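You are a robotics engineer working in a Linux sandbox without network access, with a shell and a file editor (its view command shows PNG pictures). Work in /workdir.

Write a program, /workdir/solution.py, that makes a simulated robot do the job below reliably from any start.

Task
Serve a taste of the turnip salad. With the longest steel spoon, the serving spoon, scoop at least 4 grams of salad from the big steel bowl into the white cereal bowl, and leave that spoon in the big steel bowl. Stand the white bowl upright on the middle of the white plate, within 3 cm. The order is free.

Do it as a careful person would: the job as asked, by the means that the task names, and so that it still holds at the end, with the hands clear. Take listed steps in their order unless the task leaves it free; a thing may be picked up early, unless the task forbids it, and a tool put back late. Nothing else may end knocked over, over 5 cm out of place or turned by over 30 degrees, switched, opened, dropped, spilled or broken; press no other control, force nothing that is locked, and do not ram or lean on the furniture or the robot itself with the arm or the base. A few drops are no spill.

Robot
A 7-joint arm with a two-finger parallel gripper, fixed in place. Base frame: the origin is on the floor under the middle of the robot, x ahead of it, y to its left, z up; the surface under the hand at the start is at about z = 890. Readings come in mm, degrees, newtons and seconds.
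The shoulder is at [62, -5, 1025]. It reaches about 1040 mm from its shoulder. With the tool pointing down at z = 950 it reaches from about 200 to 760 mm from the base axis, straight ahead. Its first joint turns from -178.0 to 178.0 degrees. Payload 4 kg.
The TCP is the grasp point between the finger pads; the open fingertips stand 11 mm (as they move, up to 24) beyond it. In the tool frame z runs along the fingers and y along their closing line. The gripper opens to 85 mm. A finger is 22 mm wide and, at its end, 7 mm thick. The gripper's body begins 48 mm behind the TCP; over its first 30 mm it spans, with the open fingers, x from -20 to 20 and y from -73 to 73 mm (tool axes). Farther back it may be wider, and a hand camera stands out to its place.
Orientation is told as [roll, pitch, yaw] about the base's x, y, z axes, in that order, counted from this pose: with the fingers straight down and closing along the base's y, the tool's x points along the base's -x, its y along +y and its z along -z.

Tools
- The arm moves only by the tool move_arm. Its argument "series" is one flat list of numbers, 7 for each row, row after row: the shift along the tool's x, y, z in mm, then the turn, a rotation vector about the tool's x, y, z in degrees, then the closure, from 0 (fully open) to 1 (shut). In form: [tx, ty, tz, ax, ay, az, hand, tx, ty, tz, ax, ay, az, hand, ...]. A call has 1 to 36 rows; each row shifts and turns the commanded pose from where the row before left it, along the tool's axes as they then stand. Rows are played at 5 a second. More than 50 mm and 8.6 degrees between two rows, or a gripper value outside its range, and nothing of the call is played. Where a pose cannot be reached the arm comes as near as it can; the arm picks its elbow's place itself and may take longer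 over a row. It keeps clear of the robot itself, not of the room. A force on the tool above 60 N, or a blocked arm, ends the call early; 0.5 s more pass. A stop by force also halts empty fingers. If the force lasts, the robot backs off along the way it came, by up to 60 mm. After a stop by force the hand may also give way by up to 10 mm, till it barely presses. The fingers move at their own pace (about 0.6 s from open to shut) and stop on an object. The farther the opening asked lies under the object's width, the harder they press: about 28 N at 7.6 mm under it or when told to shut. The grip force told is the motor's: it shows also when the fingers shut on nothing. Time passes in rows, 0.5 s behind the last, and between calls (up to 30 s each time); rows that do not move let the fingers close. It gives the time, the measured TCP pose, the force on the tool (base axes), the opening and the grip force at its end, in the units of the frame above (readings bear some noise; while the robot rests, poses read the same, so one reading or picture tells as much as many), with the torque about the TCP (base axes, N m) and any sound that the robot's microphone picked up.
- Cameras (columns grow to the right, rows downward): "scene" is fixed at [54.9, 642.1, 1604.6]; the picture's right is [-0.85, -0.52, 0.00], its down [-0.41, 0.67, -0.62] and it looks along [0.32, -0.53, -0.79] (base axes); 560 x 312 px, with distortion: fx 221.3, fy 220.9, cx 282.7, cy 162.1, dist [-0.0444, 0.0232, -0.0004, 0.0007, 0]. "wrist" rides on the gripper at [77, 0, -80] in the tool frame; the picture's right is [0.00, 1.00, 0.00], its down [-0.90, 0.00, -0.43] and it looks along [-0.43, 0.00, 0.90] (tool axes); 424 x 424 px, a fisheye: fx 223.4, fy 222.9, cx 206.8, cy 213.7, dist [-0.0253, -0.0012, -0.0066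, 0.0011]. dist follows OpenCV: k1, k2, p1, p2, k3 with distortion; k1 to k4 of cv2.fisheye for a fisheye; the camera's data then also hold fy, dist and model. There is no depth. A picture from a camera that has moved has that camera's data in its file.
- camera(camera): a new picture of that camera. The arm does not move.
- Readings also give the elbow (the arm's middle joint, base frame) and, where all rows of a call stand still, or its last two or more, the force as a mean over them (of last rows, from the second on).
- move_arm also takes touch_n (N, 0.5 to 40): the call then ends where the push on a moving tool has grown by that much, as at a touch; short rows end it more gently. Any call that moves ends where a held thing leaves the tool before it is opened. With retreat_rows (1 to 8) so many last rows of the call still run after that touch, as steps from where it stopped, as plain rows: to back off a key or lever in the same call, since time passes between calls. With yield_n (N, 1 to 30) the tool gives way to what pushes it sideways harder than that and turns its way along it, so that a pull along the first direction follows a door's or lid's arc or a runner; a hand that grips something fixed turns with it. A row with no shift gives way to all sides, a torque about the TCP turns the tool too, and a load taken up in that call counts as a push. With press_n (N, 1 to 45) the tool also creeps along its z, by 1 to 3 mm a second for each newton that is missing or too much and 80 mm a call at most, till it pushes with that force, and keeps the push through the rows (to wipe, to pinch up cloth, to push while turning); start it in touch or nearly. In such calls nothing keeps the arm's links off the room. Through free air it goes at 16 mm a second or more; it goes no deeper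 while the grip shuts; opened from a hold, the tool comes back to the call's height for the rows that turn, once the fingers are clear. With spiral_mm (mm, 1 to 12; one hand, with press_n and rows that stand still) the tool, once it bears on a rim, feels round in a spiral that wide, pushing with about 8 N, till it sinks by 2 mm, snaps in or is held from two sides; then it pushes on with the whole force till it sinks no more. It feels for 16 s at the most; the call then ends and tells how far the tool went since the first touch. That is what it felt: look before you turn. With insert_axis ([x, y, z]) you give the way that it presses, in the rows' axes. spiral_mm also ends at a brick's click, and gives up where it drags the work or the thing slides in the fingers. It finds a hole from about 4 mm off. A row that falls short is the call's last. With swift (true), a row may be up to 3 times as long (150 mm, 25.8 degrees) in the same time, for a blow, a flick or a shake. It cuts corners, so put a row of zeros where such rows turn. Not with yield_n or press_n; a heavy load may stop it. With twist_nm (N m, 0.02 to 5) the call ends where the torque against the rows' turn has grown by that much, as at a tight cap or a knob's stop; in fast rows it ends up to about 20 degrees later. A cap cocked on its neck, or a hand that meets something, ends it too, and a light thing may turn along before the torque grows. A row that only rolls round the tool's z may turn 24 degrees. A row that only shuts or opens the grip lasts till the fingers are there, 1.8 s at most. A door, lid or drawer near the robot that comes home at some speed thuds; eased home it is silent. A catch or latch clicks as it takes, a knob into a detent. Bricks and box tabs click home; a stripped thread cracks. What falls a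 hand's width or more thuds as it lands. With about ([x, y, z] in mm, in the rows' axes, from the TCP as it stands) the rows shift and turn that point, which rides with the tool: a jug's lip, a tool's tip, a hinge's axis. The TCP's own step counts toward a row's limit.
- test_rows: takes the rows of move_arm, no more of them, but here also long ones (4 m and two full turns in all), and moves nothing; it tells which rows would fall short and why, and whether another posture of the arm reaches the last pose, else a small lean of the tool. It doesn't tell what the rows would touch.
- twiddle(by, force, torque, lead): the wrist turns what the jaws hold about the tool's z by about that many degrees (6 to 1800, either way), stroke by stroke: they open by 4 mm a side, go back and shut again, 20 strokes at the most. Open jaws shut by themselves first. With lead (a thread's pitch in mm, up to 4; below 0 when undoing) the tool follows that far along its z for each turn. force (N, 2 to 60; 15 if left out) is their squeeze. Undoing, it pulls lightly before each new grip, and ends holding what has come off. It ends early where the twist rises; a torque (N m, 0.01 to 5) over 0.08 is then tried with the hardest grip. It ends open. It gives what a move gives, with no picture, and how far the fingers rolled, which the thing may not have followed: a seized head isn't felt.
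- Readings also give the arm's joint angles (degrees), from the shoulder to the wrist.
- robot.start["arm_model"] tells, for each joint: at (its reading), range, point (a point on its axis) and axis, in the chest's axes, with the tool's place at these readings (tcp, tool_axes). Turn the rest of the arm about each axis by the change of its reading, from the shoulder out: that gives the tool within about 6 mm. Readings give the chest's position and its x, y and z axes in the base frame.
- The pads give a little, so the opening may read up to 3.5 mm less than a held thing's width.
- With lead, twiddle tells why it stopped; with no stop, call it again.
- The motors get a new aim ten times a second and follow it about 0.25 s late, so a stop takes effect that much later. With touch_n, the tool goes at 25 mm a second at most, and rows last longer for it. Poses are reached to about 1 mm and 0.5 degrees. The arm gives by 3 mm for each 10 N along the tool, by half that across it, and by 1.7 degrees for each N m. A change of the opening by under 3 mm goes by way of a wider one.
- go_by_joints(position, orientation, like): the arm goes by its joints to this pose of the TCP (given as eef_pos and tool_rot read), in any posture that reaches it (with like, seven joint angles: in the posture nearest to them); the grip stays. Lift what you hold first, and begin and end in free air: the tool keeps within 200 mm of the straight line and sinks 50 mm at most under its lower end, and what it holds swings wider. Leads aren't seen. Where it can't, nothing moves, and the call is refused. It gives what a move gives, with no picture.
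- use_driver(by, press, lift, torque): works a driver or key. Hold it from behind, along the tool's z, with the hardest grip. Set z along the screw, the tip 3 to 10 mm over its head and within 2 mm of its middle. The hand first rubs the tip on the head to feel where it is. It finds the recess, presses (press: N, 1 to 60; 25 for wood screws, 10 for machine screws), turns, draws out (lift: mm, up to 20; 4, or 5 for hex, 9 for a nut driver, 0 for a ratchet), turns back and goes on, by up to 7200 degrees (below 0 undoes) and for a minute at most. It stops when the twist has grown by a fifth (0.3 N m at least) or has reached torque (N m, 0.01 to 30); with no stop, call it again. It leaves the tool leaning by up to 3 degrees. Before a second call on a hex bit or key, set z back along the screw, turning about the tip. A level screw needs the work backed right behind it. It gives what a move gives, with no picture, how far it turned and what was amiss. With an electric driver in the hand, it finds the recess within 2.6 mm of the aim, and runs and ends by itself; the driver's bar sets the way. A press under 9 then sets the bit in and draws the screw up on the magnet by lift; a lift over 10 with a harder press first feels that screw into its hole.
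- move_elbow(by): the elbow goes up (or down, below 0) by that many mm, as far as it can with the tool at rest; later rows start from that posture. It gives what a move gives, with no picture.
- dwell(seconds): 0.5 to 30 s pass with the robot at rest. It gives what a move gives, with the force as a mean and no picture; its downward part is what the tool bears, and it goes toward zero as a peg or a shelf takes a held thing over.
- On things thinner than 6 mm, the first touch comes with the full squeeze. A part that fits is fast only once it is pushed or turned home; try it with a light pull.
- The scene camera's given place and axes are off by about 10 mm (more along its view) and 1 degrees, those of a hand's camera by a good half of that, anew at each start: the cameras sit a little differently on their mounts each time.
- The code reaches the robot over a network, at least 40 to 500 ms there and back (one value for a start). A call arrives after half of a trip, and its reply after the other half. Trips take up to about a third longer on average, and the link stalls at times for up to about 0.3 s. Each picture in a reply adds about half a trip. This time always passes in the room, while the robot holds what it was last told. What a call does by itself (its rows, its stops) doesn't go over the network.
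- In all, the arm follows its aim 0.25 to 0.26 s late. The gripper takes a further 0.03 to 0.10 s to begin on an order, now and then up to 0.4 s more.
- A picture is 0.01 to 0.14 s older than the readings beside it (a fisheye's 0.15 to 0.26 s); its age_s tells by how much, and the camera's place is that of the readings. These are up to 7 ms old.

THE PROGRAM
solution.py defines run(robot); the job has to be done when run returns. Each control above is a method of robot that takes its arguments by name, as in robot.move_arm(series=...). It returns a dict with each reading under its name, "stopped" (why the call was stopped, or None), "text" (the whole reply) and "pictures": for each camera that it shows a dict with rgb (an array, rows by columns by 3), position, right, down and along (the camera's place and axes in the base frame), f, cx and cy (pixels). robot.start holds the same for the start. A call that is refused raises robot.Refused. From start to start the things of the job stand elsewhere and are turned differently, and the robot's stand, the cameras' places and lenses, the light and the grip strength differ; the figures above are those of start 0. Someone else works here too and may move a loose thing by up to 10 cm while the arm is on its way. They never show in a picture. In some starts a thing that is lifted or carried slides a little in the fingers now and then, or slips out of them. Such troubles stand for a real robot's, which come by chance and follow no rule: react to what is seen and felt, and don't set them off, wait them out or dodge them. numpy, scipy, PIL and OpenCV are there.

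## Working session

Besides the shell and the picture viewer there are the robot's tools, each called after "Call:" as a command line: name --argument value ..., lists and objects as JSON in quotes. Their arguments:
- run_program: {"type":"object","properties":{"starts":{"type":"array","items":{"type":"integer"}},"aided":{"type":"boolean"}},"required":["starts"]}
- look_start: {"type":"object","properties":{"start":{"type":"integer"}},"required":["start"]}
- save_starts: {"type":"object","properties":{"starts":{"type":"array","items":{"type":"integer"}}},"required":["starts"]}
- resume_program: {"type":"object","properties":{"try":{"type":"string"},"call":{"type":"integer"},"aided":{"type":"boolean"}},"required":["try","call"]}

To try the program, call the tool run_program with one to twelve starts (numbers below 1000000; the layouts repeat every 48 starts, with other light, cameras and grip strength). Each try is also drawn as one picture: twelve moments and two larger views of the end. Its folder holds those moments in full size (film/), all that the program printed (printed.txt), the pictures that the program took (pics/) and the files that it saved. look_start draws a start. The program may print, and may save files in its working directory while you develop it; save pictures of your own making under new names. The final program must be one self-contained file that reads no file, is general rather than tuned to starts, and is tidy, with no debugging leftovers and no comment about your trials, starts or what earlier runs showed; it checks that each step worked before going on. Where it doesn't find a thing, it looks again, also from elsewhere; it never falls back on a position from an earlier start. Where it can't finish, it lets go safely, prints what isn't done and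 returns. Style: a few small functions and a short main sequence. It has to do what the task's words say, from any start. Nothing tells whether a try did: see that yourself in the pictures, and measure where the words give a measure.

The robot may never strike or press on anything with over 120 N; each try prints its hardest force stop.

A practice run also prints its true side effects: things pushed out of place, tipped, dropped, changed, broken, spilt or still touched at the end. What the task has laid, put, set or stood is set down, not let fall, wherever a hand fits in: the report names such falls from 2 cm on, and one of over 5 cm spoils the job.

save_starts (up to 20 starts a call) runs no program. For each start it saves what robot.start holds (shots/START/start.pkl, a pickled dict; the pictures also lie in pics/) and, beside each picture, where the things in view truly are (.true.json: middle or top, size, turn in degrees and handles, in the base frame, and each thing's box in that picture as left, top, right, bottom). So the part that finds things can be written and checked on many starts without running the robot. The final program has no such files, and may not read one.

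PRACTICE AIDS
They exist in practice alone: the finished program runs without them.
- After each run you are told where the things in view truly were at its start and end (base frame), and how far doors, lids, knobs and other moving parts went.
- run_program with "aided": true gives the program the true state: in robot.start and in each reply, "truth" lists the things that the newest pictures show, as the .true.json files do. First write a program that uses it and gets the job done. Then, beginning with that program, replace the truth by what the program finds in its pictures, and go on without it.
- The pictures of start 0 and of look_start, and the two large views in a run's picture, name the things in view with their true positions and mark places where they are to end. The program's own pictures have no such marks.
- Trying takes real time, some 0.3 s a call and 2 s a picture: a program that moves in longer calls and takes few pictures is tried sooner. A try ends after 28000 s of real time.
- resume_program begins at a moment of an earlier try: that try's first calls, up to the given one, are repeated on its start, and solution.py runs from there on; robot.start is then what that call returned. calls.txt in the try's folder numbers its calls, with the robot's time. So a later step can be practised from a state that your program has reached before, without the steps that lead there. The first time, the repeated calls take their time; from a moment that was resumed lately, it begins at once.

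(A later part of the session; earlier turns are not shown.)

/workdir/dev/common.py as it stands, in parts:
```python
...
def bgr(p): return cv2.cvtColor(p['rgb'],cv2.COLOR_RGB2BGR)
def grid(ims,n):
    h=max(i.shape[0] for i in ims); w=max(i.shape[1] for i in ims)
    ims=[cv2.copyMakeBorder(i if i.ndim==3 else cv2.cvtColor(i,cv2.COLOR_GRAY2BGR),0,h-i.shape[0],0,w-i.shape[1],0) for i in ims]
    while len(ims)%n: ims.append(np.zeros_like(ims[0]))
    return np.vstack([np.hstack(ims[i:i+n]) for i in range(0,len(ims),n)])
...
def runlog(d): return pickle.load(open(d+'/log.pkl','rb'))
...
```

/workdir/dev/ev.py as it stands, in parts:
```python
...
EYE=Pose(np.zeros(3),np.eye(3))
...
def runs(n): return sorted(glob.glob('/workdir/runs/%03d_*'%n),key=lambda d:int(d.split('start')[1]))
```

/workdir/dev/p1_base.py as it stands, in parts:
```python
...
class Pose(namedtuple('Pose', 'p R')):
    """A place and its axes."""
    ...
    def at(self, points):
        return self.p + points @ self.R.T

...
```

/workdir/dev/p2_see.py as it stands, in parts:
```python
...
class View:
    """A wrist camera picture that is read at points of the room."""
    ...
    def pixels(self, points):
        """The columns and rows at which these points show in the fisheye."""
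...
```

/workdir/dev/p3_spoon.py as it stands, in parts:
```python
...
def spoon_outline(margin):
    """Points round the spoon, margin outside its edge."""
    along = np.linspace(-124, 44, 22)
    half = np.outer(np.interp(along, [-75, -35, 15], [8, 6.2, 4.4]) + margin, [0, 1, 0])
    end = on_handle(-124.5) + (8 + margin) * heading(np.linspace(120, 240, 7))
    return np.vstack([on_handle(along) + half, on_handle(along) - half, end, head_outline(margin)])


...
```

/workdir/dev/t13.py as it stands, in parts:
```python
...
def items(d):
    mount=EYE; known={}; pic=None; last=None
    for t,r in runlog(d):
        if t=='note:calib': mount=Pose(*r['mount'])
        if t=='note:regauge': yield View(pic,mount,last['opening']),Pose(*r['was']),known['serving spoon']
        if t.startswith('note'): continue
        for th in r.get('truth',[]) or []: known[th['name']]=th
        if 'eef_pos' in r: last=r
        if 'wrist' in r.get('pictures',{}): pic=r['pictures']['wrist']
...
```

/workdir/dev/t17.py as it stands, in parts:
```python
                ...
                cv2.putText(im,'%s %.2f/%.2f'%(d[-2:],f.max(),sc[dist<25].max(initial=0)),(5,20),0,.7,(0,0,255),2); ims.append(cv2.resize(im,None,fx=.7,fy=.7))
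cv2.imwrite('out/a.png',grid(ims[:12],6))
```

```bash
cd /workdir/dev; cat p2_see.py p3_spoon.py
```

```text
# ---------------------------------------------------------------- pictures

class View:
    """A wrist camera picture that is read at points of the room."""

    def __init__(self, picture, mount, opening):
        self.picture = picture
        axes = np.column_stack([picture[name] for name in ('right', 'down', 'along')])
        self.told = Pose(np.array(picture['position'], float), axes)
        self.pose = self.told @ mount
        self.rgb = cv2.GaussianBlur(picture['rgb'].astype(np.float32), (0, 0), 0.7)
        warm = self.rgb[(self.rgb[..., 0] > 80) & (self.rgb[..., 2] < 0.8 * self.rgb[..., 0])]
        self.wood = np.median(warm, axis=0) if len(warm) else np.array([210., 165., 115.])
        rows, columns = np.indices(self.rgb.shape[:2])
        aside, below = np.abs(columns - picture['cx']), rows - picture['cy']
        hand = (below > 18 + 0.6 * np.maximum(aside - 50 - opening, 0)) & ~((opening > 80) & (aside < 55) & (below < 125))
        self.rgb[hand | (np.hypot(aside, below) > picture['f'])] = np.nan

    def pixels(self, points):
        """The columns and rows at which these points show in the fisheye."""
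        lens = self.picture
        x, y, z = np.moveaxis(self.pose.inverse().at(points), -1, 0)
        off_axis = np.hypot(x, y) + 1e-9
        angle = np.minimum(np.arctan2(off_axis, z), 1.3)
        scale = angle * np.polyval([*lens['dist'][::-1], 1], angle ** 2) / off_axis
        return np.array([lens['cx'] + lens['f'] * x * scale, lens['cy'] + lens['fy'] * y * scale])

    def colours(self, points):
        """The colours at these points; NaN outside the picture and behind the hand."""
        where = self.pixels(points)[::-1]
        return np.stack([ndimage.map_coordinates(self.rgb[..., c], where, order=1, cval=np.nan) for c in range(3)], -1)

    def hide(self, points):
        """Blank out what lies behind the thing with this outline."""
        cv2.fillConvexPoly(self.rgb, cv2.convexHull(self.pixels(points).T.astype(np.int32)), [np.nan] * 3)

    def paleness(self, colours):
        """0 for the hue of the table's wood, 1 for white or grey."""
        return ((colours[..., 2] + 8) / (colours[..., 0] + 8) - self.wood[2] / self.wood[0]) / 0.25

    def not_wood(self, points):
        """0 where the table shows, also in shade or glare, and 1 where something grey or dark does."""
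        colours = self.colours(points)
        cold = (0.75 - (colours[..., 0] - colours[..., 2]) / (self.wood[0] - self.wood[2])) / 0.4
        dark = (0.6 - colours[..., 0] / self.wood[0]) / 0.2
        return np.clip(np.maximum(np.minimum(self.paleness(colours), cold), dark), 0, 1)


def level_grid(centre, height, reach, cell):
    """Points of a level square round centre, this high over the table; rows run along y, columns along x."""
    x, y = np.meshgrid(*[np.arange(-reach, reach + cell / 2, cell)] * 2)
    return np.stack([centre[0] + x, centre[1] + y, np.full_like(x, TABLE + height)], -1)


def shade(colours):
    """Colours on a scale on which equal steps are equal contrasts."""
    return np.log(colours + 25)


# ---------------------------------------------------------------- bowls and plate

# edge: how red, green and blue change outward over the rim; slant: from how far aside the near rim still shows;
# sure: the score from which it counts as seen.
Vessel = namedtuple('Vessel', 'name radius height edge slant sure')
SALAD_BOWL = Vessel('steel bowl', 113., 126., (-1, 0, 1), 0.3, 0.3)
WHITE_BOWL = Vessel('white bowl', 75.2, 68., (0.5, 0, -1), 0.25, 0.6)
PLATE = Vessel('plate', 100.6, 20., (0.5, 0, -1), 1.2, 0.55)


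def vessel_scores(view, vessel, centre, reach):
    """Places round centre, and for each how much it looks like the vessel's middle (0 to 1), by rim and filling."""
    cell = 3.
    grid = level_grid(centre, vessel.height, reach + vessel.radius, cell)
    colours = view.colours(grid)
    down, across = np.gradient(ndimage.gaussian_filter(shade(colours), (0.6, 0.6, 0), truncate=2), axis=(0, 1))
    edges = np.nan_to_num(((across + 1j * down) ** 2).sum(-1))
    edges /= np.abs(edges) + 0.05 ** 2
    span = np.arange(-vessel.radius // cell - 3, vessel.radius // cell + 5) * cell
    spokes = span + 1j * span[:, None]
    ring = np.exp(-((np.abs(spokes) - vessel.radius) / 3.5) ** 2 + 2j * np.angle(spokes))
    ring /= np.abs(ring).sum()
    rim = cv2.filter2D(edges.real, -1, ring.real) + cv2.filter2D(edges.imag, -1, ring.imag)
    if vessel is SALAD_BOWL:
        filling = (ndimage.uniform_filter(np.abs(edges), 5) > 0.6) & (view.paleness(colours) < 0.6)
    else:
        filling = (view.paleness(colours) > 0.5) & (colours[..., 2] > 0.85 * view.wood[2])
    disc = np.abs(spokes) < 0.85 * vessel.radius
    return grid, rim * np.minimum(1, 1.6 * cv2.filter2D(filling.astype(float), -1, disc / disc.sum()))


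def rim_points(view, vessel, centre, band):
    """The sharpest edge within band of where the rim should be, on each of many spokes that show one."""
    spokes = heading(np.arange(0., 360., 4.))
    radii = vessel.radius + np.arange(-band, band + 0.1, 0.4)
    middle = np.array([*centre[:2], TABLE + vessel.height])
    sharpness = np.gradient(shade(view.colours(middle + spokes[:, None] * radii[:, None])) @ vessel.edge, axis=1)
    eye = view.pose.p - middle
    clear = (sharpness.max(axis=1) > 0.005) & (spokes @ eye - vessel.radius < vessel.slant * eye[2])
    return middle + spokes[clear] * radii[sharpness[clear].argmax(axis=1), None]


def spot_vessel(view, vessel, near, reach):
    """The vessel's foot point within reach of near, and how well it shows."""
    grid, scores = vessel_scores(view, vessel, near, reach)
    centre = grid.reshape(-1, 3)[scores.argmax()]
    points = rim_points(view, vessel, centre, 7)[:, :2]
    if len(points) > 20:
        centre = optimize.least_squares(lambda c: np.linalg.norm(points - c, axis=1) - vessel.radius,
                                        centre[:2], loss='cauchy').x
    return np.array([*centre[:2], TABLE]), scores.max()


def fit_mount(views, places):
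    """How the camera sits off its told pose, from the white rims in several views, and the misfit that is left."""
    vessels, sightings = (WHITE_BOWL, PLATE), []
    for view in views:
        for index, vessel in enumerate(vessels):
            centre, score = spot_vessel(view, vessel, places[vessel], 40)
            if score > 0.45:
                sightings.append((view.told, index, view.pose.inverse().at(rim_points(view, vessel, centre, 8))))

    def mount_of(numbers):
        return Pose(numbers[:3], Rotation.from_rotvec(numbers[3:6], degrees=True).as_matrix())

    def misfits(numbers):
        for told, index, rays in sightings:
            camera, vessel = told @ mount_of(numbers), vessels[index]
            rays = rays @ camera.R.T
            points = camera.p + rays * (TABLE + vessel.height - camera.p[2]) / rays[:, 2:]
            centre = places[vessel][:2] + numbers[6 + 2 * index:8 + 2 * index]
            yield np.linalg.norm(points[:, :2] - centre, axis=1) - vessel.radius

    spread = np.repeat([6., 0.5, 100.], [3, 3, 4])
    best = optimize.least_squares(lambda numbers: np.concatenate([*misfits(numbers), numbers / spread]),
                                  np.zeros(10), loss='soft_l1').x
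    if sum(index == 0 for _, index, _ in sightings) < len(views):
        return mount_of(best), np.inf
    return mount_of(best), max(np.median(np.abs(part)) for part in misfits(best))


# ---------------------------------------------------------------- the spoon
# The spoon's own frame lies on the table under its middle, with x toward the head and z up.

HEAD = np.array([93.5, 0., 18.])
TIP = np.array([133., 0., 21.])


def on_handle(x):
    """The point on the handle's back, this far along the spoon."""
    return np.stack([x, 0 * x, np.interp(x, [-90, -65, -35, 15, 35], [3, 6.5, 12, 19.5, 21.5])], -1)


@cache
def head_outline(margin):
    x, y, _ = heading(np.linspace(-145, 145, 40)).T
    return HEAD + np.column_stack([(38.3 + margin) * x, (28 + margin - 2.6 * x) * y, 3.2 * x])


@cache
def spoon_outline(margin):
    """Points round the spoon, margin outside its edge."""
    along = np.linspace(-124, 44, 22)
    half = np.outer(np.interp(along, [-75, -35, 15], [8, 6.2, 4.4]) + margin, [0, 1, 0])
    end = on_handle(-124.5) + (8 + margin) * heading(np.linspace(120, 240, 7))
    return np.vstack([on_handle(along) + half, on_handle(along) - half, end, head_outline(margin)])


def lying(x, y, yaw):
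    """The spoon on the table."""
    return Pose(np.array([x, y, TABLE]), turn('z', yaw))


def resting(bowl, x, y, yaw):
    """The spoon with its head on the salad at x, y, and its handle on the rim of the steel bowl."""
    head = np.array([x, y, TABLE + 72])
    ahead, aside, _ = (head - bowl) @ turn('z', yaw)
    to_rim = ahead + np.sqrt(max(116 ** 2 - aside ** 2, 0))
    return pitched(head, HEAD, yaw, np.degrees(np.arctan2(SALAD_BOWL.height - 72, to_rim)) + 5)


def pitched(place, point, yaw, pitch):
    """The spoon with this point of it at the place, its head down by pitch."""
    axes = turn('ZY', [yaw, pitch])
    return Pose(place - axes @ point, axes)


def yaw_of(pose):
    return np.degrees(np.arctan2(pose.R[1, 0], pose.R[0, 0]))


def outline_score(view, spoon, band=1.5):
    """How much the picture's edges run along the spoon's outline: about 0.7 on the spoon and 0 by chance."""
    edge, outward = spoon_outline(0), spoon_outline(band) - spoon_outline(0)
    steps = np.array([outward, np.cross(outward, UP)])
    shades = shade(view.colours(spoon.at(np.array([edge + steps, edge - steps]))))
    across, along = ((shades[0] - shades[1]) ** 2).sum(-1)
    return np.nansum((across - along) / (across + along + 0.03)) / max(np.isfinite(across + along).sum(), 36)


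def fit_spoon(view, pose_of, *ranges):
    """The pose whose outline fits best, of those that pose_of makes from numbers in and near these ranges."""
    numbers = np.array(max(product(*ranges), key=lambda guess: outline_score(view, pose_of(*guess), 3.5)), float)
    for band in (3.5, 1.5):
        simplex = numbers + band / 2 * np.eye(len(numbers) + 1, len(numbers), -1)
        numbers = optimize.minimize(lambda guess: -outline_score(view, pose_of(*guess), band), numbers,
                                    method='Nelder-Mead', options={'initial_simplex': simplex, 'xatol': 0.2}).x
    return pose_of(*numbers)


def span(middle, reach, step):
    return middle + np.arange(-reach, reach + step / 2, step)


def refit(view, spoon):
    """The spoon lying on the table very near this pose."""
    return fit_spoon(view, lying, span(spoon.p[0], 4, 4), span(spoon.p[1], 4, 4), span(yaw_of(spoon), 2, 2))


def shows_spoon(view, spoon):
    """Whether the outline, as far as it is in view, parts steel from bare table nearly all round."""
    inside, outside = (view.not_wood(spoon.at(spoon_outline(margin))) for margin in (-3, 4.5))
    return np.sum((inside - outside > 0.3) & (outside < 0.5)) > 0.7 * max(np.isfinite(inside + outside).sum(), 30)


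def spot_spoon(view, near, reach):
    """The serving spoon lying on the table within reach of near, or None."""
    cell, half = 3., 52
    grid = level_grid(near, 12, reach + 140, cell)
    marks = np.nan_to_num(view.not_wood(grid), nan=0.3)
    guesses = []
    for yaw in range(0, 360, 5):
        pattern = np.zeros((2 * half + 1, 2 * half + 1))
        for margin, weight in ((-3.5, 1), (9, -1)):
            x, y, _ = np.round(spoon_outline(margin) @ turn('z', yaw).T / cell).astype(int).T
            np.add.at(pattern, (y + half, x + half), weight)
        scores = cv2.filter2D(marks, -1, pattern)
        guesses.append((scores.max(), *grid.reshape(-1, 3)[scores.argmax(), :2], yaw))
    fits = [refit(view, lying(*guess[1:])) for guess in sorted(guesses, reverse=True)[:5]]
    shiny = [fit for fit in fits if shows_spoon(view, fit)
             and np.std(np.nan_to_num(shade(view.colours(fit.at(head_outline(-12)))[:, 2]), nan=5)) > 0.08]
    return max(shiny, key=lambda fit: outline_score(view, fit), default=None)


def spoon_roll(view, spoon):
    """How far the spoon lies rolled to its side, from the skew of its head in a close view along it."""
    def rolled(numbers):
        axes = turn('x', numbers[2])
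        return spoon @ Pose(HEAD - axes @ HEAD + [*numbers[:2], 0], axes)

    def misfits(numbers, edge):
        outline = view.pixels(rolled(numbers).at(head_outline(0)))
        along, off = np.gradient(outline, axis=1), edge - outline
        return (off[0] * along[1] - off[1] * along[0]) / np.hypot(*along)

    best = np.zeros(3)
    for band in (9, 5, 3):
        spokes = rolled(best).at(np.stack([head_outline(margin) for margin in span(0, band, 0.25)], 1))
        colours = view.colours(spokes)
        wood_beyond = np.clip(1 - np.roll(view.paleness(colours), -6, axis=1), 0.05, 1)
        sharpness = np.nan_to_num(np.linalg.norm(np.gradient(shade(colours), axis=1), axis=-1) * wood_beyond)
        edge = view.pixels(spokes[np.arange(len(spokes)), sharpness.argmax(axis=1)])
        best = optimize.least_squares(misfits, best, loss='cauchy', f_scale=0.7, args=(edge,)).x
    return np.clip(1.15 * best[2], -16, 16) if abs(best[2]) > 5 else 0.


def clearance_map(view, spoon):
    """A function that tells how far points of the table are from any other thing, edge or hidden part."""
    cell = 2.
    grid = level_grid(spoon.p, 25, 300, cell)
    green = np.nan_to_num(shade(view.colours(grid))[..., 1])
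    glass_rims = np.abs(green - ndimage.median_filter(green, 7)) > 0.04
    taken = glass_rims | ~(view.not_wood(grid) < 0.7)
    rays = grid - view.pose.p
    x, y, _ = np.moveaxis(spoon.inverse().at(grid + rays * 13 / -rays[..., 2:]), -1, 0)
    taken &= ~((np.abs(x) < 150) & (np.abs(y) < 24) | (np.hypot(x - HEAD[0], y) < 56))
    labels, _ = ndimage.label(taken, np.ones((3, 3)))
    taken &= np.bincount(labels.ravel())[labels] > 9
    distances = cell * ndimage.distance_transform_edt(~taken)
    return lambda points: ndimage.map_coordinates(distances, (points - grid[0, 0]).T[1::-1] / cell, order=0)


# ---------------------------------------------------------------- ways to hold the spoon
# The flat handle is held by its edges. It rolls over between the fingers unless they are square to it, so skew
# grips only slide the spoon over the table. A square grip is behind the balance: a slip then merely tips the head.

PINCH, NECK = -10., 25.
ASTRIDE = 26.
# side: 0 with the camera toward the head, 180 toward the handle's end.
Grip = namedtuple('Grip', 'along side lean roll')
SKEW_GRIPS = tuple(Grip(NECK, side, lean, roll)
                   for side in (0, 180) for lean in range(0, 51, 10) for roll in range(-35, 36, 5))


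def square_grips(roll):
    """The grips that are square to a spoon with this roll, the best first."""
    return tuple(Grip(PINCH, side, lean, -roll if side else roll) for lean in (30, 35, 40, 45, 20, 50, 10, 55)
                 for side in (0, 180) if lean <= 45 or not side)


def grip_pose(grip):
    """The tool in the spoon's frame, astride the handle, the lowest fingertip on the table."""
    axes, pinch = tool(*grip[1:]), on_handle(grip.along)
    lowest = 11 * abs(axes[2, 0]) + (ASTRIDE / 2 + 7) * abs(axes[2, 1])
    return Pose(pinch + ((pinch[2] - lowest) / -axes[2, 2] - FINGERTIP) * axes[:, 2], axes)


@cache
def wrist_points(grips):
    return np.array([grip_pose(grip).at(-HAND * UP) for grip in grips])


def spare_reach(spoon, grips):
    """By how much each grip is within the arm's reach, with room to rise, and within the last joint's range."""
    turned = wrapped(yaw_of(spoon) - bearing(spoon.p) + np.array([grip.side for grip in grips]))
    spare = WRIST_RANGE - np.linalg.norm(spoon.at(wrist_points(grips)) + 45 * UP - SHOULDER, axis=1)
    return np.where(np.abs(turned) < 125, spare, -1000)


def plan_slide(spoon, clearance):
    """The best way to slide the spoon to where a square grip reaches it: the grip for that, and the place."""
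    here, effort = spare_reach(spoon, SKEW_GRIPS), np.array([abs(grip.roll) + 0.1 * grip.lean for grip in SKEW_GRIPS])
    start, plans = np.array([*spoon.p[:2], yaw_of(spoon)]), []
    for move in np.array([*product(span(0, 120, 30), span(0, 120, 30), span(0, 60, 10))]):
        way = [lying(*start + part * move) for part in (0.25, 0.5, 0.75, 1)]
        room = min(clearance(pose.at(spoon_outline(0))).min() for pose in way)
        efforts = np.where(np.minimum(here, spare_reach(way[-1], SKEW_GRIPS)) > 0, effort, np.inf)
        if room > 10 and np.isfinite(efforts.min()) and move.any():
            gain = min(spare_reach(way[-1], square_grips(0)).max(), 50) + 0.7 * min(room, 30)
            cost = efforts.min() + np.linalg.norm(move * [0.05, 0.05, 0.1]) - gain
            plans.append((cost, SKEW_GRIPS[efforts.argmin()], way[-1]))
    if not plans:
        raise Unfinished('the spoon lies out of reach')
    return min(plans, key=lambda plan: plan[0])[1:]
```

```bash
cd /workdir/dev; cat p4_steps.py rec.py tail.py; cat sh.sh ev.py lg.py piv.py
```

```text
# ---------------------------------------------------------------- finding things

def overview(angle):
    angle = min(angle, MOST_LEFT)
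    return Pose(around(angle, 335, 320), tool(angle, 10))


def get_ready(arm):
    """Turn the camera to the outside, where the last joint has room both ways."""
    start = bearing(arm.pose.p)
    for angle in (start, 0.7 * start, 0.4 * start, start + 20, start - 20):
        try:
            return arm.jump(overview(angle))
        except arm.robot.Refused:
            continue
    raise Unfinished('the arm finds no way into its working posture')


def survey(arm):
    """Where the two bowls and the plate stand. Looks on from each one found, and then to either side."""
    places, scores, visited = {}, {vessel: vessel.sure for vessel in (SALAD_BOWL, WHITE_BOWL, PLATE)}, []
    first = bearing(arm.pose.p)
    while True:
        found = [bearing(place) for place in places.values()]
        middle = np.mean(found or [first])
        further = [] if len(places) == 3 else [middle + side for side in (0, 30, -30, 55, -55)]
        angle = next((a for a in found + further if all(abs(a - b) > 14 for b in visited)), None)
        if angle is None:
            break
        visited.append(angle)
        view = arm.look(overview(angle))
        for vessel in scores:
            place, score = spot_vessel(view, vessel, view.pose.p, 420)
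            if score > scores[vessel]:
                places[vessel], scores[vessel] = place, score
    if len(places) < 3:
        raise Unfinished('not found: ' + ', '.join(vessel.name for vessel in scores if vessel not in places))
    return places


def rim_of(places, vessel):
    return places[vessel] + vessel.height * UP


def calibrate(arm, places):
    """Learn how the camera sits on the hand, by looking at the white bowl from three sides."""
    for _ in range(3):
        locate(arm, places, WHITE_BOWL)
        views = [arm.look(vantage(rim_of(places, WHITE_BOWL), distance, yaw, 0))
                 for distance, yaw in ((200, -80), (320, 45), (200, 85))]
        mount, misfit = fit_mount(views, places)
        note('calib', mount=mount, misfit=misfit)
        if misfit < 1.3:
            arm.mount = mount
            return
    raise Unfinished('the camera could not be calibrated')


def stands_there(view, places, vessel, within):
    """Whether a view that shows but a part of the vessel has it within this much of its place."""
    place, score = spot_vessel(view, vessel, places[vessel], 120)
    note('stands', vessel=vessel.name, place=place, score=score)
    return score > 0.12 and np.linalg.norm(place - places[vessel]) < within


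def locate(arm, places, vessel):
    """Correct a vessel's place by a look from right above it, and give that view; search if it is not there."""
    for _ in range(4):
        yaw, lean = (-60, 0) if radius(places[vessel]) < 450 else (0, 8)
        view = arm.look(vantage(rim_of(places, vessel), 290, yaw, lean))
        before, (places[vessel], score) = places[vessel], spot_vessel(view, vessel, places[vessel], 120)
        note('locate', vessel=vessel.name, place=places[vessel], score=score)
        if score < vessel.sure:
            places.update(survey(arm))
        elif np.linalg.norm(places[vessel] - before) < 25:
            return view
    raise Unfinished(f'the {vessel.name} is lost from view')


def find_spoon(arm, places, near):
    """The serving spoon on the table. Looks where it was last seen, if anywhere, and then all over."""
    middle = np.mean([bearing(place) for place in places.values()])
    spots = [around(middle + side, distance) for distance, side in
             ((790, 0), (790, 22), (790, -22), (560, 0), (560, 30), (560, -30), (380, 20), (380, -20))]
    for spot in ([] if near is None else [near]) + spots:
        spoon = spot_spoon(arm.look(vantage(spot, 390, 0, 20 if radius(spot) > 600 else 0)), spot, 230)
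        if spoon:
            spoon = spot_spoon(arm.look(vantage(spoon.p, 300, 0, 20 if radius(spot) > 600 else 0)), spoon.p, 110)
        if spoon:
            note('spoon', spoon=spoon)
            return spoon
    raise Unfinished('the serving spoon is not to be found')


# ---------------------------------------------------------------- taking the spoon

def holds_spoon(arm):
    """Whether the fingers have the handle by its edges; on its flats, or empty, they close further."""
    return 6.5 < arm.opening < 16


def let_go(arm, opening):
    """Open the fingers this far, draw them clear and open them fully."""
    arm.grip(opening)
    arm.go(drawn_in(arm.pose.shifted(-35 * arm.pose.R[:, 2] + 45 * UP)), step=20)
    arm.grip(85)


def still_there(arm, spoon):
    view = arm.look()
    seen = refit(view, spoon)
    note('still', spoon=seen, off=np.linalg.norm(seen.p - spoon.p), score=outline_score(view, seen))
    return np.linalg.norm(seen.p - spoon.p) < 15 and outline_score(view, seen) > 0.4


def pinch_spoon(arm, spoon, grip):
    """Go down astride the handle until a finger feels the table, and grip. False if the spoon is not there."""
    astride = spoon @ grip_pose(grip)
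    arm.travel(drawn_in(astride.shifted(75 * UP)))
    arm.grip(ASTRIDE)
    arm.go(astride.shifted(28 * UP))
    if not still_there(arm, spoon):
        return False
    arm.go(astride.shifted(-7 * UP), step=2.5, touch_n=3)
    on_table = arm.measured.p[2] < astride.p[2] + 5
    arm.shift(2 * UP)
    if not (on_table and still_there(arm, spoon)):
        return False
    arm.grip(0)
    note('gripped')
    return True


def slide_spoon(arm, spoon):
    """Slide the spoon over the table toward where a square grip reaches it. Gives where to look for it."""
    view = arm.look(vantage(around(bearing(spoon.p), radius(spoon.p) - 70), 400, 0, 18))
    grip, place = plan_slide(spoon, clearance_map(view, spoon))
    note('plan', grip=grip, place=place)
    if pinch_spoon(arm, spoon, grip) and arm.opening > 1.5:
        arm.shift(3 * UP)
        arm.go(place @ spoon.inverse() @ arm.pose, step=5, swing=2, touch_n=6)
        arm.shift(-2 * UP)
        note('slid')
    let_go(arm, ASTRIDE)
    return place.p


def look_for_roll(arm, spoon):
    """The spoon's roll, seen along it from the end that is nearer to the robot."""
    head = spoon.at(HEAD)
    roll = spoon_roll(arm.look(vantage(head, 215, (yaw_of(spoon) - bearing(head) + 90) % 180 - 90, 35)), spoon)
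    note('roll', spoon=spoon, roll=roll)
    return roll


def lift_spoon(arm, spoon, grip):
    """Pick the spoon off the table. Gives its pose in the tool's frame, or None with the hand clear."""
    if pinch_spoon(arm, spoon, grip) and holds_spoon(arm):
        gripped, roll = arm.pose, -grip.roll if grip.side else grip.roll
        axes, pinch = turn('x', roll), on_handle(PINCH)
        held = arm.measured.inverse() @ spoon @ Pose(pinch - axes @ pinch, axes)
        arm.shift(12 * UP, step=4, rest=1)
        if holds_spoon(arm):
            arm.go(*[drawn_in(gripped.shifted(height * UP)) for height in (70, 130, 190)], step=18)
        note('up')
        if holds_spoon(arm):
            return held
        if arm.opening > 1.5:
            put_back(arm, gripped)
    let_go(arm, ASTRIDE)
    return None


def put_back(arm, gripped):
    """Lay a spoon that has rolled over in the fingers back where it was gripped."""
    arm.travel(drawn_in(gripped.shifted(max(arm.pose.p[2] - gripped.p[2], 12) * UP)), step=18, swing=4)
    arm.go(gripped.shifted(12 * UP), step=5, touch_n=4)
    arm.go(gripped.shifted(2 * UP), step=3, touch_n=3)


def fetch_spoon(arm, places):
    """Bring the spoon from the table into the steel bowl. Gives the pose in which it rests there."""
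    near = None
    for _ in range(12):
        spoon = find_spoon(arm, places, near)
        near = spoon.p
        grips = square_grips(look_for_roll(arm, spoon) if spare_reach(spoon, square_grips(0)).max() > -25 else 0)
        grip = next((grip for grip, spare in zip(grips, spare_reach(spoon, grips)) if spare > 0), None)
        if grip is None:
            near = slide_spoon(arm, spoon)
            continue
        note('grip', grip=grip)
        held = lift_spoon(arm, spoon, grip)
        if held:
            return lay_in_bowl(arm, places, held)
    raise Unfinished('the serving spoon could not be gripped')


# ---------------------------------------------------------------- serving

# Paths of the spoon's tip: how far ahead of a bowl's middle, how high over the table, and the pitch, head down.
SCOOP = [(-25, 100, 55), (-5, 52, 52), (38, 46, 38), (72, 60, 26), (77, 100, 12), (60, 135, 0), (45, 205, -8)]
CARRY = (40, 205, -8)
POUR = [(42, 125, -4), (25, 60, 30), (8, 42, 62), (0, 45, 85)]
LAY = [(72, 190, 15), (72, 110, 22), (72, 45, 22)]


def spoon_over(place, ahead, height, pitch):
    """The spoon with its tip at this point of a path at a bowl, its handle to the robot's left."""
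    yaw = bearing(place) - 90
    return pitched(place + ahead * heading(yaw) + height * UP, TIP, yaw, pitch)


def along_path(held, place, path):
    return [spoon_over(place, *point) @ held.inverse() for point in path]


def regauge(arm, view, held):
    """The spoon's pose in the tool's frame after it may have slid and tipped between the fingers."""
    if not holds_spoon(arm):
        raise Slipped
    pinch, before = on_handle(PINCH), arm.measured @ held

    def slipped(slide, aside, tip):
        axes = turn('y', tip)
        return before @ Pose(pinch + axes @ ([slide, aside, 0] - pinch), axes)

    spoon = fit_spoon(view, slipped, span(0, 10, 5), [0], span(12, 24, 2))
    score = outline_score(view, spoon)
    note('regauge', spoon=spoon, score=score, was=before)
    spoon = spoon if score > 0.3 else before
    view.hide(spoon.at(head_outline(5)))
    return arm.measured.inverse() @ spoon


def lay_in_bowl(arm, places, held):
    """Lay the spoon into the steel bowl, its head on the salad and its handle on the rim. Gives its pose there."""
    for _ in range(4):
        yaw = -90 if held.R[0, 0] > 0 else 90
        view = arm.look(vantage(rim_of(places, SALAD_BOWL), 265, yaw, 15), step=20, swing=5)
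        held = regauge(arm, view, held)
        if not stands_there(view, places, SALAD_BOWL, 20):
            places[SALAD_BOWL] = spot_vessel(view, SALAD_BOWL, places[SALAD_BOWL], 120)[0]
            continue
        above, low, under = along_path(held, places[SALAD_BOWL], LAY)
        arm.go(above, step=20, swing=5)
        if arm.go(low, step=5, touch_n=3):
            arm.go(under, step=2.5, touch_n=2.5)
            spoon = arm.measured @ held
            note('laid', spoon=spoon, tip=spoon.at(TIP)[2] - TABLE)
            let_go(arm, 36)
            return spoon
        arm.go(above)
    raise Unfinished('the spoon could not be laid into the steel bowl')


def spoon_in_bowl(arm, places, laid):
    """The pose of the spoon in the steel bowl, near where it was laid, or None."""
    view = arm.look(vantage(laid.p, 240, yaw_of(laid) - bearing(laid.p), 5))
    x, y, _ = laid.at(HEAD)
    spoon = fit_spoon(view, partial(resting, places[SALAD_BOWL]), span(x, 20, 5), span(y, 20, 5), span(yaw_of(laid), 9, 1.5))
    note('resting', spoon=spoon, score=outline_score(view, spoon))
    return spoon if outline_score(view, spoon) > 0.3 else None


def take_from_bowl(arm, spoon):
    """Grip the resting spoon deep in the fingers. Gives its pose in the tool's frame."""
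    axes = tool(0, 30)
    deep = spoon @ Pose(on_handle(PINCH) - 3 * axes[:, 2], axes)
    arm.go(deep.shifted(-50 * deep.R[:, 2]))
    arm.grip(40)
    arm.go(deep, step=5, touch_n=4)
    arm.grip(0)
    note('regripped')
    if not holds_spoon(arm):
        raise Slipped
    return arm.measured.inverse() @ spoon


def scoop(arm, places, held):
    entry, *path = along_path(held, places[SALAD_BOWL], SCOOP)
    arm.go(entry, step=15, swing=5)
    arm.go(*path, step=8, swing=3)
    note('scooped')


def pour(arm, places, held):
    """Carry the spoonful to the white bowl and tip it in. Gives the spoon's pose in the tool's frame."""
    for _ in range(4):
        for point in (CARRY, POUR[0]):
            view = arm.look(*along_path(held, places[WHITE_BOWL], [point]), step=18, swing=4)
            held = regauge(arm, view, held)
            if not stands_there(view, places, WHITE_BOWL, 12):
                places[WHITE_BOWL] = spot_vessel(view, WHITE_BOWL, places[WHITE_BOWL], 120)[0]
                break
        else:
            path = along_path(held, places[WHITE_BOWL], POUR + [CARRY])
            arm.go(*path[:-1], step=12, swing=5, rest=4)
            note('poured')
            arm.go(*path[-2::-1], path[-1], step=20, swing=7)
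            return held
    raise Unfinished('the white bowl is lost from view')


def salad_area(arm, places):
    """How many square millimetres of the white bowl's inside the salad covers."""
    view = locate(arm, places, WHITE_BOWL)
    grid = level_grid(places[WHITE_BOWL], 12, 50, 1.)
    inside = np.linalg.norm(grid - places[WHITE_BOWL], axis=-1) < 50
    area = np.sum(inside & (view.paleness(view.colours(grid)) < 0.35))
    note('area', area=area)
    return area


ENOUGH = 2000


def serve(arm, places):
    locate(arm, places, SALAD_BOWL)
    laid = fetch_spoon(arm, places)
    for _ in range(5):
        spoon = spoon_in_bowl(arm, places, laid)
        held = take_from_bowl(arm, spoon or laid)
        scoop(arm, places, held)
        laid = lay_in_bowl(arm, places, pour(arm, places, held))
        if salad_area(arm, places) > ENOUGH:
            break
    spoon_in_bowl(arm, places, laid)


# ---------------------------------------------------------------- the white bowl

def rim_grip(place, yaw):
    """The tool pose that pinches the wall of the white bowl standing here, on the left of yaw."""
    axes = tool(bearing(place) + yaw, 0, -19)
    return Pose(place + 73 * heading(bearing(place) + yaw + 90) + 68 * UP + 10 * axes[:, 2], axes)


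def stand_on_plate(arm, places):
    locate(arm, places, PLATE)
    for _ in range(4):
        arm.grip(85)
        locate(arm, places, WHITE_BOWL)
        arm.grip(42)
        pinch = rim_grip(places[WHITE_BOWL], 0)
        arm.travel(pinch.shifted(-100 * pinch.R[:, 2]))
        arm.go(pinch.shifted(-48 * pinch.R[:, 2]))
        if stands_there(arm.look(), places, WHITE_BOWL, 8):
            arm.go(pinch, step=5, touch_n=6)
            if stands_there(arm.look(), places, WHITE_BOWL, 8):
                break
        arm.go(pinch.shifted(-100 * pinch.R[:, 2]))
    empty = arm.load()
    arm.grip(0)
    arm.shift(38 * UP, step=6)
    note('bowl up', load=arm.load() - empty)
    arm.look()
    yaw = np.interp(radius(places[PLATE]), [400, 600], [0, 80])
    arm.travel(rim_grip(places[PLATE], yaw).shifted(38 * UP), step=12, swing=3)
    note('bowl over', load=arm.load() - empty)
    stands_there(arm.look(), places, PLATE, 10)
    arm.go(rim_grip(places[PLATE], yaw).shifted(38 * UP), step=8)
    arm.go(rim_grip(places[PLATE], yaw).shifted(-2 * UP), step=3, touch_n=3)
    note('bowl down', load=arm.load() - empty)
    arm.grip(42)
    arm.go(drawn_in(arm.pose.shifted(-70 * arm.pose.R[:, 2])), step=15)
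    arm.grip(85)
    view = arm.look(vantage(rim_of(places, PLATE), 330, *((-60, 0) if radius(places[PLATE]) < 450 else (0, 8))))


def run(robot):
    arm = Arm(robot)
    get_ready(arm)
    places = survey(arm)
    note('survey', places={v.name: p for v, p in places.items()})
    calibrate(arm, places)
    try:
        serve(arm, places)
    except Slipped:
        print('slipped', arm.reading['time_s'], arm.opening)
        return
    stand_on_plate(arm, places)


import pickle
class Rec:
    def __init__(s, robot):
        s.r = robot; s.start = robot.start; s.Refused = robot.Refused; s.log = [('start', robot.start)]; s.tag = ''; s.last = robot.start; s.known = {}
        s.seen(robot.start)
    def seen(s, r):
        s.last = r
        for t in r.get('truth', []) or []: s.known[t['name']] = t
    def __getattr__(s, name):
        def call(**kw):
            import inspect
            tag = '/'.join(f.function for f in inspect.stack()[1:6][::-1] if f.function not in ('run', 'main', 'call', '<module>', 'real_run'))
            r = getattr(s.r, name)(**kw); s.log.append((tag + s.tag, r)); s.seen(r); return r
        return call
    def note(s, tag, v): s.log.append(('note', {tag: v}))
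    def save(s): pickle.dump(s.log, open('log.pkl', 'wb'))


def note(tag, **kw):
    kw = {k: ((v.p, v.R) if isinstance(v, Pose) else tuple(v) if isinstance(v, tuple) else v) for k, v in kw.items()}
    REC.log.append(('note:' + tag, kw))
real_run = run
def run(robot):
    global REC
    REC = Rec(robot)
    try: real_run(REC)
    finally: REC.save()
s=$1; shift; echo == $s; python lg.py $s "$@" | grep -v -E 'STOP.*force on the tool changed|survey|calib' | sed 's/ 890|/|/; s/ 0 0)/)/g; s/ -0)/)/g; s/vessel=//; s/spoon=//;s/, 901\]/]/; s/, 890\]/]/; s/place=//; s/score=//; s/ was=([^)]*)//; s/op 8[45].[0-9]//; s/, /,/g; s/  */ /g' | cut -c1-125
from common import *
import importlib,sys
src=''.join(open('/workdir/dev/'+f).read() for f in sorted(os.listdir('/workdir/dev')) if f[0]=='p' and f[1].isdigit() and f.endswith('.py'))
exec(src)
NAMES={SALAD_BOWL:'steel salad bowl',WHITE_BOWL:'cereal bowl',PLATE:'side plate'}
EYE=Pose(np.zeros(3),np.eye(3))
def shots(d):
    known={}; out=[]; last=None
    L=runlog(d)
    for t,r in L:
        for th in r.get('truth',[]) or []: known.setdefault(th['name'],th)
    for t,r in L:
        for th in r.get('truth',[]) or []: known[th['name']]=th
        if 'eef_pos' in r: last=r
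        if 'wrist' in r.get('pictures',{}): out.append((t,r['pictures']['wrist'],dict(known),last))
    return out
def runs(n): return sorted(glob.glob('/workdir/runs/%03d_*'%n),key=lambda d:int(d.split('start')[1]))
from ev import *
import sys
def fmt(v):
    if isinstance(v,tuple) and len(v)==2 and getattr(v[1],'shape',0)==(3,3):
        p,R=v; y,pi,r=Rotation.from_matrix(R).as_euler('ZYX',degrees=True); return '(%.0f %.0f %.0f|%.0f %.0f %.0f)'%(*p,y,pi,r)
    if isinstance(v,np.ndarray): return str(np.round(v).astype(int).tolist())
    if isinstance(v,(float,np.floating)): return '%.2f'%v
    if isinstance(v,dict): return '{'+', '.join(f'{k}:{fmt(x)}' for k,x in v.items())+'}'
    return str(v)
def show(d,only=None,stops=True):
    known={}; last=None; n=0
    for t,r in runlog(d):
        if t.startswith('note:'):
            if only and not any(o in t for o in only): continue
            s=known.get('serving spoon'); x=''
            if 'spoon' in r and s: x=' true %s y%.0f t%.0f'%(np.round(s.get('centre',s.get('middle'))).astype(int).tolist(),s.get('yaw',0),s.get('tilt',0))
            if 'vessel' in r:
                th=known.get({'steel bowl':'steel salad bowl','white bowl':'cereal bowl','plate':'side plate'}[r['vessel']])
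                if th: x=' true %s'%np.round(th.get('centre',th.get('middle'))[:2]).astype(int).tolist()
            print('%.0fs p%d'%(last['time_s'],n),t[5:],' '.join(f'{k}={fmt(v)}' for k,v in r.items()),'op %.1f'%last['opening'],x)
            continue
        for th in r.get('truth',[]) or []: known[th['name']]=th
        if 'wrist' in r.get('pictures',{}): n+=1
        if 'eef_pos' in r:
            last=r
            oor=[k for k in r if k.startswith('out of reach')]
            if stops and (oor or r.get('stopped')): print('   %.0fs STOP'%r['time_s'],t[-40:],str(r.get('stopped'))[:50],oor and str(r[oor[0]])[:90],np.round(r['eef_pos']).astype(int).tolist())
if __name__=='__main__':
    show(lastrun(sys.argv[1]) if len(sys.argv[1])<9 else sys.argv[1],sys.argv[2:] or None)
from ev import *
import sys
def track(d):
    out=''; prev=None
    for t,r in runlog(d):
        if 'eef_pos' not in r or t.startswith('note'): continue
        s=[x for x in r.get('truth',[]) or [] if x['name']=='serving spoon']
        if not s or r['gripper_force']<10 or r['opening']<1 or 'plate' in t: prev=None; continue
        s=s[0]; T=Pose(np.array(r['eef_pos']),turn('xyz',r['tool_rot'])@TOOL_DOWN).inverse()
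        c=T.at(np.array(s['centre'])); h=T.at(np.array(s['handles'][0])); a=np.degrees(np.arctan2((c-h)[2],(c-h)[0]))
        if prev is None: out+='\n  G%.0f:'%r['gripper_force']
        if prev is None or abs(a-prev[0])>3 or np.linalg.norm(c-prev[1])>3.5:
            out+=' %.0fs %s a%.0f(%.0f,%.0f)'%(r['time_s'],[w for w in t.split('/') if w not in('serve','go','look','travel','fetch_spoon','grip')][-1][:6],a,c[0],c[2]); prev=(a,c)
    print(d[-11:],out)
for d in runs(int(sys.argv[1])): track(d)
```

```bash
cd /workdir/dev; cat common.py; ls ../runs | tail -20; sh sh.sh 57; python piv.py 13
```

```text
import pickle, json, numpy as np, cv2, glob, os
def load(s):
    d=pickle.load(open(f'/workdir/shots/{s}/start.pkl','rb'))
    t={}
    for c in ('scene','wrist'):
        t[c]=json.load(open(f'/workdir/shots/{s}/pics/000_{c}.true.json'))['things']
    return d,t
def bgr(p): return cv2.cvtColor(p['rgb'],cv2.COLOR_RGB2BGR)
def grid(ims,n):
    h=max(i.shape[0] for i in ims); w=max(i.shape[1] for i in ims)
    ims=[cv2.copyMakeBorder(i if i.ndim==3 else cv2.cvtColor(i,cv2.COLOR_GRAY2BGR),0,h-i.shape[0],0,w-i.shape[1],0) for i in ims]
    while len(ims)%n: ims.append(np.zeros_like(ims[0]))
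    return np.vstack([np.hstack(ims[i:i+n]) for i in range(0,len(ims),n)])
def lastrun(s=None):
    return sorted(glob.glob('/workdir/runs/*_start%s'%('*' if s is None else s)))[-1]
def runlog(d): return pickle.load(open(d+'/log.pkl','rb'))
def runpics(d,cam='wrist'): return [r['pictures'][cam] for t,r in runlog(d) if cam in r.get('pictures',{})]
def project(pic,P):
    d=np.asarray(P,float)-pic['position']
    x,y,z=d@pic['right'],d@pic['down'],d@pic['along']
    k=pic['dist']
    if pic['model']=='fisheye':
        r=np.hypot(x,y)+1e-9; t=np.arctan2(r,z); t2=t*t
        s=t*(1+t2*(k[0]+t2*(k[1]+t2*(k[2]+t2*k[3]))))/r
        u,v=x*s,y*s
    else:
        x,y=x/z,y/z; r2=x*x+y*y; s=1+r2*(k[0]+r2*(k[1]+r2*k[4]))
        u=x*s+2*k[2]*x*y+k[3]*(r2+2*x*x); v=y*s+k[2]*(r2+2*y*y)+2*k[3]*x*y
    return np.stack([pic['cx']+pic['f']*u,pic['cy']+pic['fy']*v],-1)
def plane(pic,o,a,b,ur,vr,res):
    U,V=np.meshgrid(np.arange(*ur,res),np.arange(*vr,res))
    P=o+U[...,None]*a+V[...,None]*b
    uv=project(pic,P).astype(np.float32)
    return cv2.remap(bgr(pic),uv[...,0],uv[...,1],cv2.INTER_CUBIC)
010_start55
010_start56
010_start57
010_start58
010_start59
011_start1
011_start55
011_start57
012_start1
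012_start11
012_start2
012_start25
012_start37
012_start57
013_start1
013_start11
013_start2
013_start25
013_start37
013_start57
== 57
22s p5 locate white bowl [264,277] 0.86 true [264,274]
46s p9 locate steel bowl [367,28] 0.82 true [368,28]
55s p11 spoon (684 460|100) true [685,458] y100 t0
60s p12 roll (684 460|100) roll=0.00 true [685,458] y100 t0
60s p12 grip grip=(-10.0,0,45,0.0) 
64s p13 still (685 460|101) off=1.10 0.69 op 25.8 true [685,458] y100 t0
70s p14 still (683 459|100) off=1.76 0.71 op 25.8 true [685,458] y100 t0
72s p14 gripped op 11.0 
76s p14 up op 11.0 
94s p15 regauge (356 146 1139|-84 32 0) 0.51 op 11.0 true [355,144,1151] y-83 t30
94s p15 stands steel bowl [365,34] 0.60 op 11.0 true [368,28]
103s p15 laid (362 87 987|-84 22 0) tip=66.34 op 11.0 true [360,87,999] y-84 t21
110s p16 resting (360 88 985|-84 25 0) 0.56 true [360,87,997] y-84 t23
118s p16 regripped op 10.9 
128s p16 scooped op 10.9 
134s p17 regauge (189 329 1056|-36 -3) 0.49 op 10.9 true [188,330,1066] y-35 t6
134s p17 stands white bowl [265,275] 0.36 op 10.9 true [264,274]
137s p18 regauge (191 329 986|-36 -3) 0.46 op 10.9 true [190,328,996] y-35 t7
137s p18 stands white bowl [264,275] 0.37 op 10.9 true [264,274]
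143s p18 poured op 10.9 
154s p19 regauge (357 148 1151|-84 36) 0.38 op 10.9 true [356,144,1165] y-83 t17
154s p19 stands steel bowl [370,34] 0.58 op 10.9 true [368,28]
162s p19 laid (359 87 1003|-83 22) tip=82.71 op 10.9 true [357,87,1016] y-83 t4
171s p20 locate white bowl [264,274] 0.86 true [264,274]
171s p20 area area=82 
176s p21 resting (358 92 986|-82 26) 0.51 true [359,88,992] y-82 t28
184s p21 regripped op 11.2 
194s p21 scooped op 11.2 
200s p22 regauge (199 324 1051|-36 13) 0.59 op 11.2 true [196,326,1062] y-36 t2
200s p22 stands white bowl [264,275] 0.39 op 11.2 true [264,274]
203s p23 regauge (191 328 986|-36 -5) 0.56 op 11.2 true [188,329,995] y-36 t15
203s p23 stands white bowl [265,275] 0.42 op 11.2 true [264,274]
209s p23 poured op 11.2 
220s p24 regauge (358 140 1148|-84 26 0) 0.36 op 11.2 true [357,140,1158] y-84 t24
220s p24 stands steel bowl [369,35] 0.48 op 11.2 true [368,28]
229s p24 laid (361 85 989|-84 22) tip=69.03 op 11.2 true [360,87,999] y-84 t21
238s p25 locate white bowl [264,274] 0.86 true [264,274]
238s p25 area area=2617 
243s p26 resting (360 95 987|-84 26 0) 0.54 true [360,88,990] y-84 t29
252s p27 locate plate [290,540] 0.86 true [290,540]
257s p28 locate white bowl [264,274] 0.86 true [264,274]
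264s p29 stands white bowl [264,273] 0.32 op 42.3 true [264,274]
268s p30 stands white bowl [265,272] 0.16 op 42.3 true [264,274]
274s p30 bowl up load=3.51 op 12.3 
285s p31 bowl over load=3.36 op 12.3 
286s p32 stands plate [290,539] 0.26 op 12.3 true [290,540]
291s p32 bowl down load=2.09 op 12.3 
/013_start1 
  G35: 110s pinch_ a-150(-12,17) 123s lay_in a-154(-12,17) 128s lay_in a-157(-11,19)
  G35: 167s take_f a31(9,17) 177s scoop a58(-2,20) 182s pour a53(-1,19) 192s pour a57(-2,20) 198s lay_in a60(-3,20) 210s lay_in a64(-4,20)
  G35: 237s take_f a32(13,20) 247s scoop a63(1,29) 253s pour a54(5,27) 257s pour a59(2,28)
/013_start2 
  G33: 87s pinch_ a-139(-13,10)
  G32: 124s pinch_ a-139(-13,11) 137s lay_in a-159(-15,18) 143s lay_in a-166(-14,21) 146s lay_in a-169(-15,22) 151s lay_in a-161(-14,19)
  G33: 178s take_f a36(5,20) 188s scoop a61(-2,26) 194s pour a57(-1,25)
013_start11 
  G28: 86s pinch_ a-128(7,38)
  G28: 125s pinch_ a-133(-13,15) 127s shift a-127(-8,12)
  G29: 171s pinch_ a-129(9,32)
  G28: 234s pinch_ a-149(-12,19) 251s lay_in a-154(-11,20) 255s lay_in a-160(-11,21)
  G30: 289s take_f a32(6,15) 299s scoop a61(-2,21) 304s pour a55(-1,20) 320s pour a62(-3,22) 326s lay_in a67(-5,22) 338s lay_in a71(-6,22)
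013_start25 
  G26: 94s pinch_ a-130(6,31)
  G25: 131s pinch_ a-144(-12,12) 144s lay_in a-162(-14,19) 148s lay_in a-168(-13,20) 156s lay_in a-172(-14,22)
  G26: 187s take_f a30(11,17) 196s scoop a50(5,23) 206s pour a59(1,25) 212s pour a69(-4,24) 227s lay_in a70(-9,21)
013_start37 
  G45: 93s pinch_ a-129(8,32) 96s slide_ a-130(8,38)
  G45: 131s pinch_ a-150(-10,19) 144s lay_in a-160(-10,22) 153s lay_in a-165(-8,25)
  G44: 188s take_f a32(8,19) 198s scoop a45(4,23) 229s lay_in a52(2,25)
013_start57 
  G45: 72s pinch_ a43(1,23)
  G45: 118s take_f a29(3,11) 134s pour a32(2,12)
  G45: 184s take_f a31(5,17) 194s scoop a39(4,19)
```

```bash
cd /workdir/dev; sh sh.sh 1; ls ../runs/013*start57*/ ; cat ../runs/013*start57*/printed.txt | tail -30
```

```text
== 1
25s p5 locate white bowl [272,331] 0.86 true [272,330]
52s p9 locate steel bowl [318,10] 0.86 true [318,10]
62s p11 spoon (652 567|-101) true [653,568] y-102 t0
67s p12 roll (652 567|-101) roll=0.00 true [653,568] y-102 t0
67s p12 grip grip=(-10.0,180,35,-0.0) 
75s p13 still (661 564|-104) off=9.28 0.06 op 26.4 true [683,498] y-96 t17
88s p15 spoon (683 496|-98) true [683,498] y-96 t17
93s p16 roll (683 496|-98) roll=10.57 true [683,498] y-96 t17
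93s p16 grip grip=(-10.0,180,30,np.float64(-10.57472281325845)) 
102s p17 still (684 499|-98) off=3.42 0.75 op 26.4 true [683,498] y-96 t17
108s p18 still (683 496|-98) off=0.24 0.75 op 26.4 true [683,498] y-96 t17
110s p18 gripped op 11.2 
115s p18 up op 11.2 
129s p19 regauge (323 -112 1141|-87 -10 1) 0.87 op 11.2 true [324,-117,1152] y-86 t8
129s p19 stands steel bowl [319,9] 0.85 op 11.2 true [318,10]
141s p19 laid (312 71 986|-87 22 0) tip=65.14 op 11.2 true [314,60,992] y-85 t25
158s p20 resting (314 67 985|-86 25 0) 0.66 true [314,60,992] y-85 t25
167s p20 regripped op 11.6 
177s p20 scooped op 11.4 
 182s STOP serve/pour/look/travel/go None row 25 (row 25: the arm would meet the robot's body; short by 10.0 mm and 2.0 degre
183s p21 regauge (230 346 1049|-39 26) 0.55 op 11.4 true [230,346,1058] y-39 t18
183s p21 stands white bowl [273,331] 0.23 op 11.4 true [272,330]
 185s STOP serve/pour/look/travel/go None row 1 (row 1: the arm would meet the robot's body; short by 8.0 mm and 3.0 degrees)
186s p22 regauge (227 350 1052|-39 18) 0.54 op 11.4 true [230,346,1058] y-39 t18
186s p22 stands white bowl [273,331] 0.23 op 11.4 true [272,330]
 187s STOP serve/pour/go None row 1 (row 1: the arm would meet the robot's body; short by 11.0 mm and 3.0 degrees) [221,353,1
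187s p22 poured op 11.4 
 192s STOP serve/pour/go None row 19 (row 19: the arm would meet the robot's body; short by 5.0 mm and 3.0 degrees) [188,381,
199s p23 regauge (308 134 1147|-87 54 0) 0.35 op 11.4 true [309,130,1155] y-85 t46
199s p23 stands steel bowl [316,14] 0.74 op 11.4 true [318,10]
210s p23 laid (312 69 996|-87 22) tip=75.75 op 11.4 true [313,71,1003] y-86 t19
222s p24 locate white bowl [276,329] 0.85 true [275,329]
222s p24 area area=1563 
228s p25 resting (313 84 988|-86 27 0) 0.55 true [314,72,991] y-87 t29
237s p25 regripped op 12.3 
247s p25 scooped op 11.8 
254s p26 regauge (201 376 1049|-32 18 0) 0.58 op 11.9 true [205,372,1054] y-32 t17
254s p26 stands white bowl [275,330] 0.39 op 11.9 true [275,329]
258s p27 regauge (197 377 985|-32) 0.57 op 11.3 true [200,373,990] y-32 t3
258s p27 stands white bowl [274,330] 0.35 op 11.3 true [275,329]
264s p27 poured op 11.3 
277s p28 regauge (312 125 1144|-86 48 0) 0.47 op 11.3 true [310,122,1149] y-85 t45
277s p28 stands steel bowl [319,11] 0.73 op 11.3 true [318,10]
287s p28 laid (314 68 993|-86 22 0) tip=72.30 op 11.3 true [312,67,998] y-86 t22
297s p29 locate white bowl [276,330] 0.86 true [275,329]
297s p29 area area=2436 
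303s p30 resting (315 71 985|-83 25 0) 0.46 true [313,68,989] y-85 t30
312s p31 locate plate [263,619] 0.88 true [263,618]
319s p32 locate white bowl [275,329] 0.87 true [275,329]
326s p33 stands white bowl [275,328] 0.33 op 42.6 true [275,329]
331s p34 stands white bowl [276,326] 0.21 op 42.6 true [275,329]
340s p34 bowl up load=3.07 op 10.1 
352s p35 bowl over load=2.80 op 10.1 
353s p36 stands plate [264,618] 0.26 op 10.1 true [263,618]
360s p36 bowl down load=1.62 op 10.0 
calls.txt
film
film.png
log.pkl
pics
printed.txt
solution.py
```

```bash
cd /workdir/dev; cat > t18.py <<'E'
from ev import *
import sys
ims=[]
for d in runs(int(sys.argv[1])):
    if sys.argv[2:] and d.split('start')[1] not in sys.argv[2:]: continue
    L=runlog(d); pic=None; mount=EYE
    for t,r in L:
        if t=='note:calib': mount=Pose(*r['mount'])
        if 'wrist' in r.get('pictures',{}): pic=r['pictures']['wrist']
        if t=='note:regauge':
            v=View(pic,mount,11); im=cv2.resize(bgr(pic),None,fx=1.5,fy=1.5,interpolation=cv2.INTER_CUBIC)
            for p in v.pixels(Pose(*r['spoon']).at(spoon_outline(0))).T: cv2.circle(im,(int(p[0]*1.5),int(p[1]*1.5)),1,(0,0,255),-1)
            im=im[0:400,160:460].copy(); cv2.putText(im,'%s %.2f'%(d.split('start')[1],r['score']),(5,15),0,.5,(255,0,0),1)
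            ims.append(im)
cv2.imwrite('out/a.png',grid(ims,5))
E
python t18.py 13 57 25
```

```text
(no output)
```

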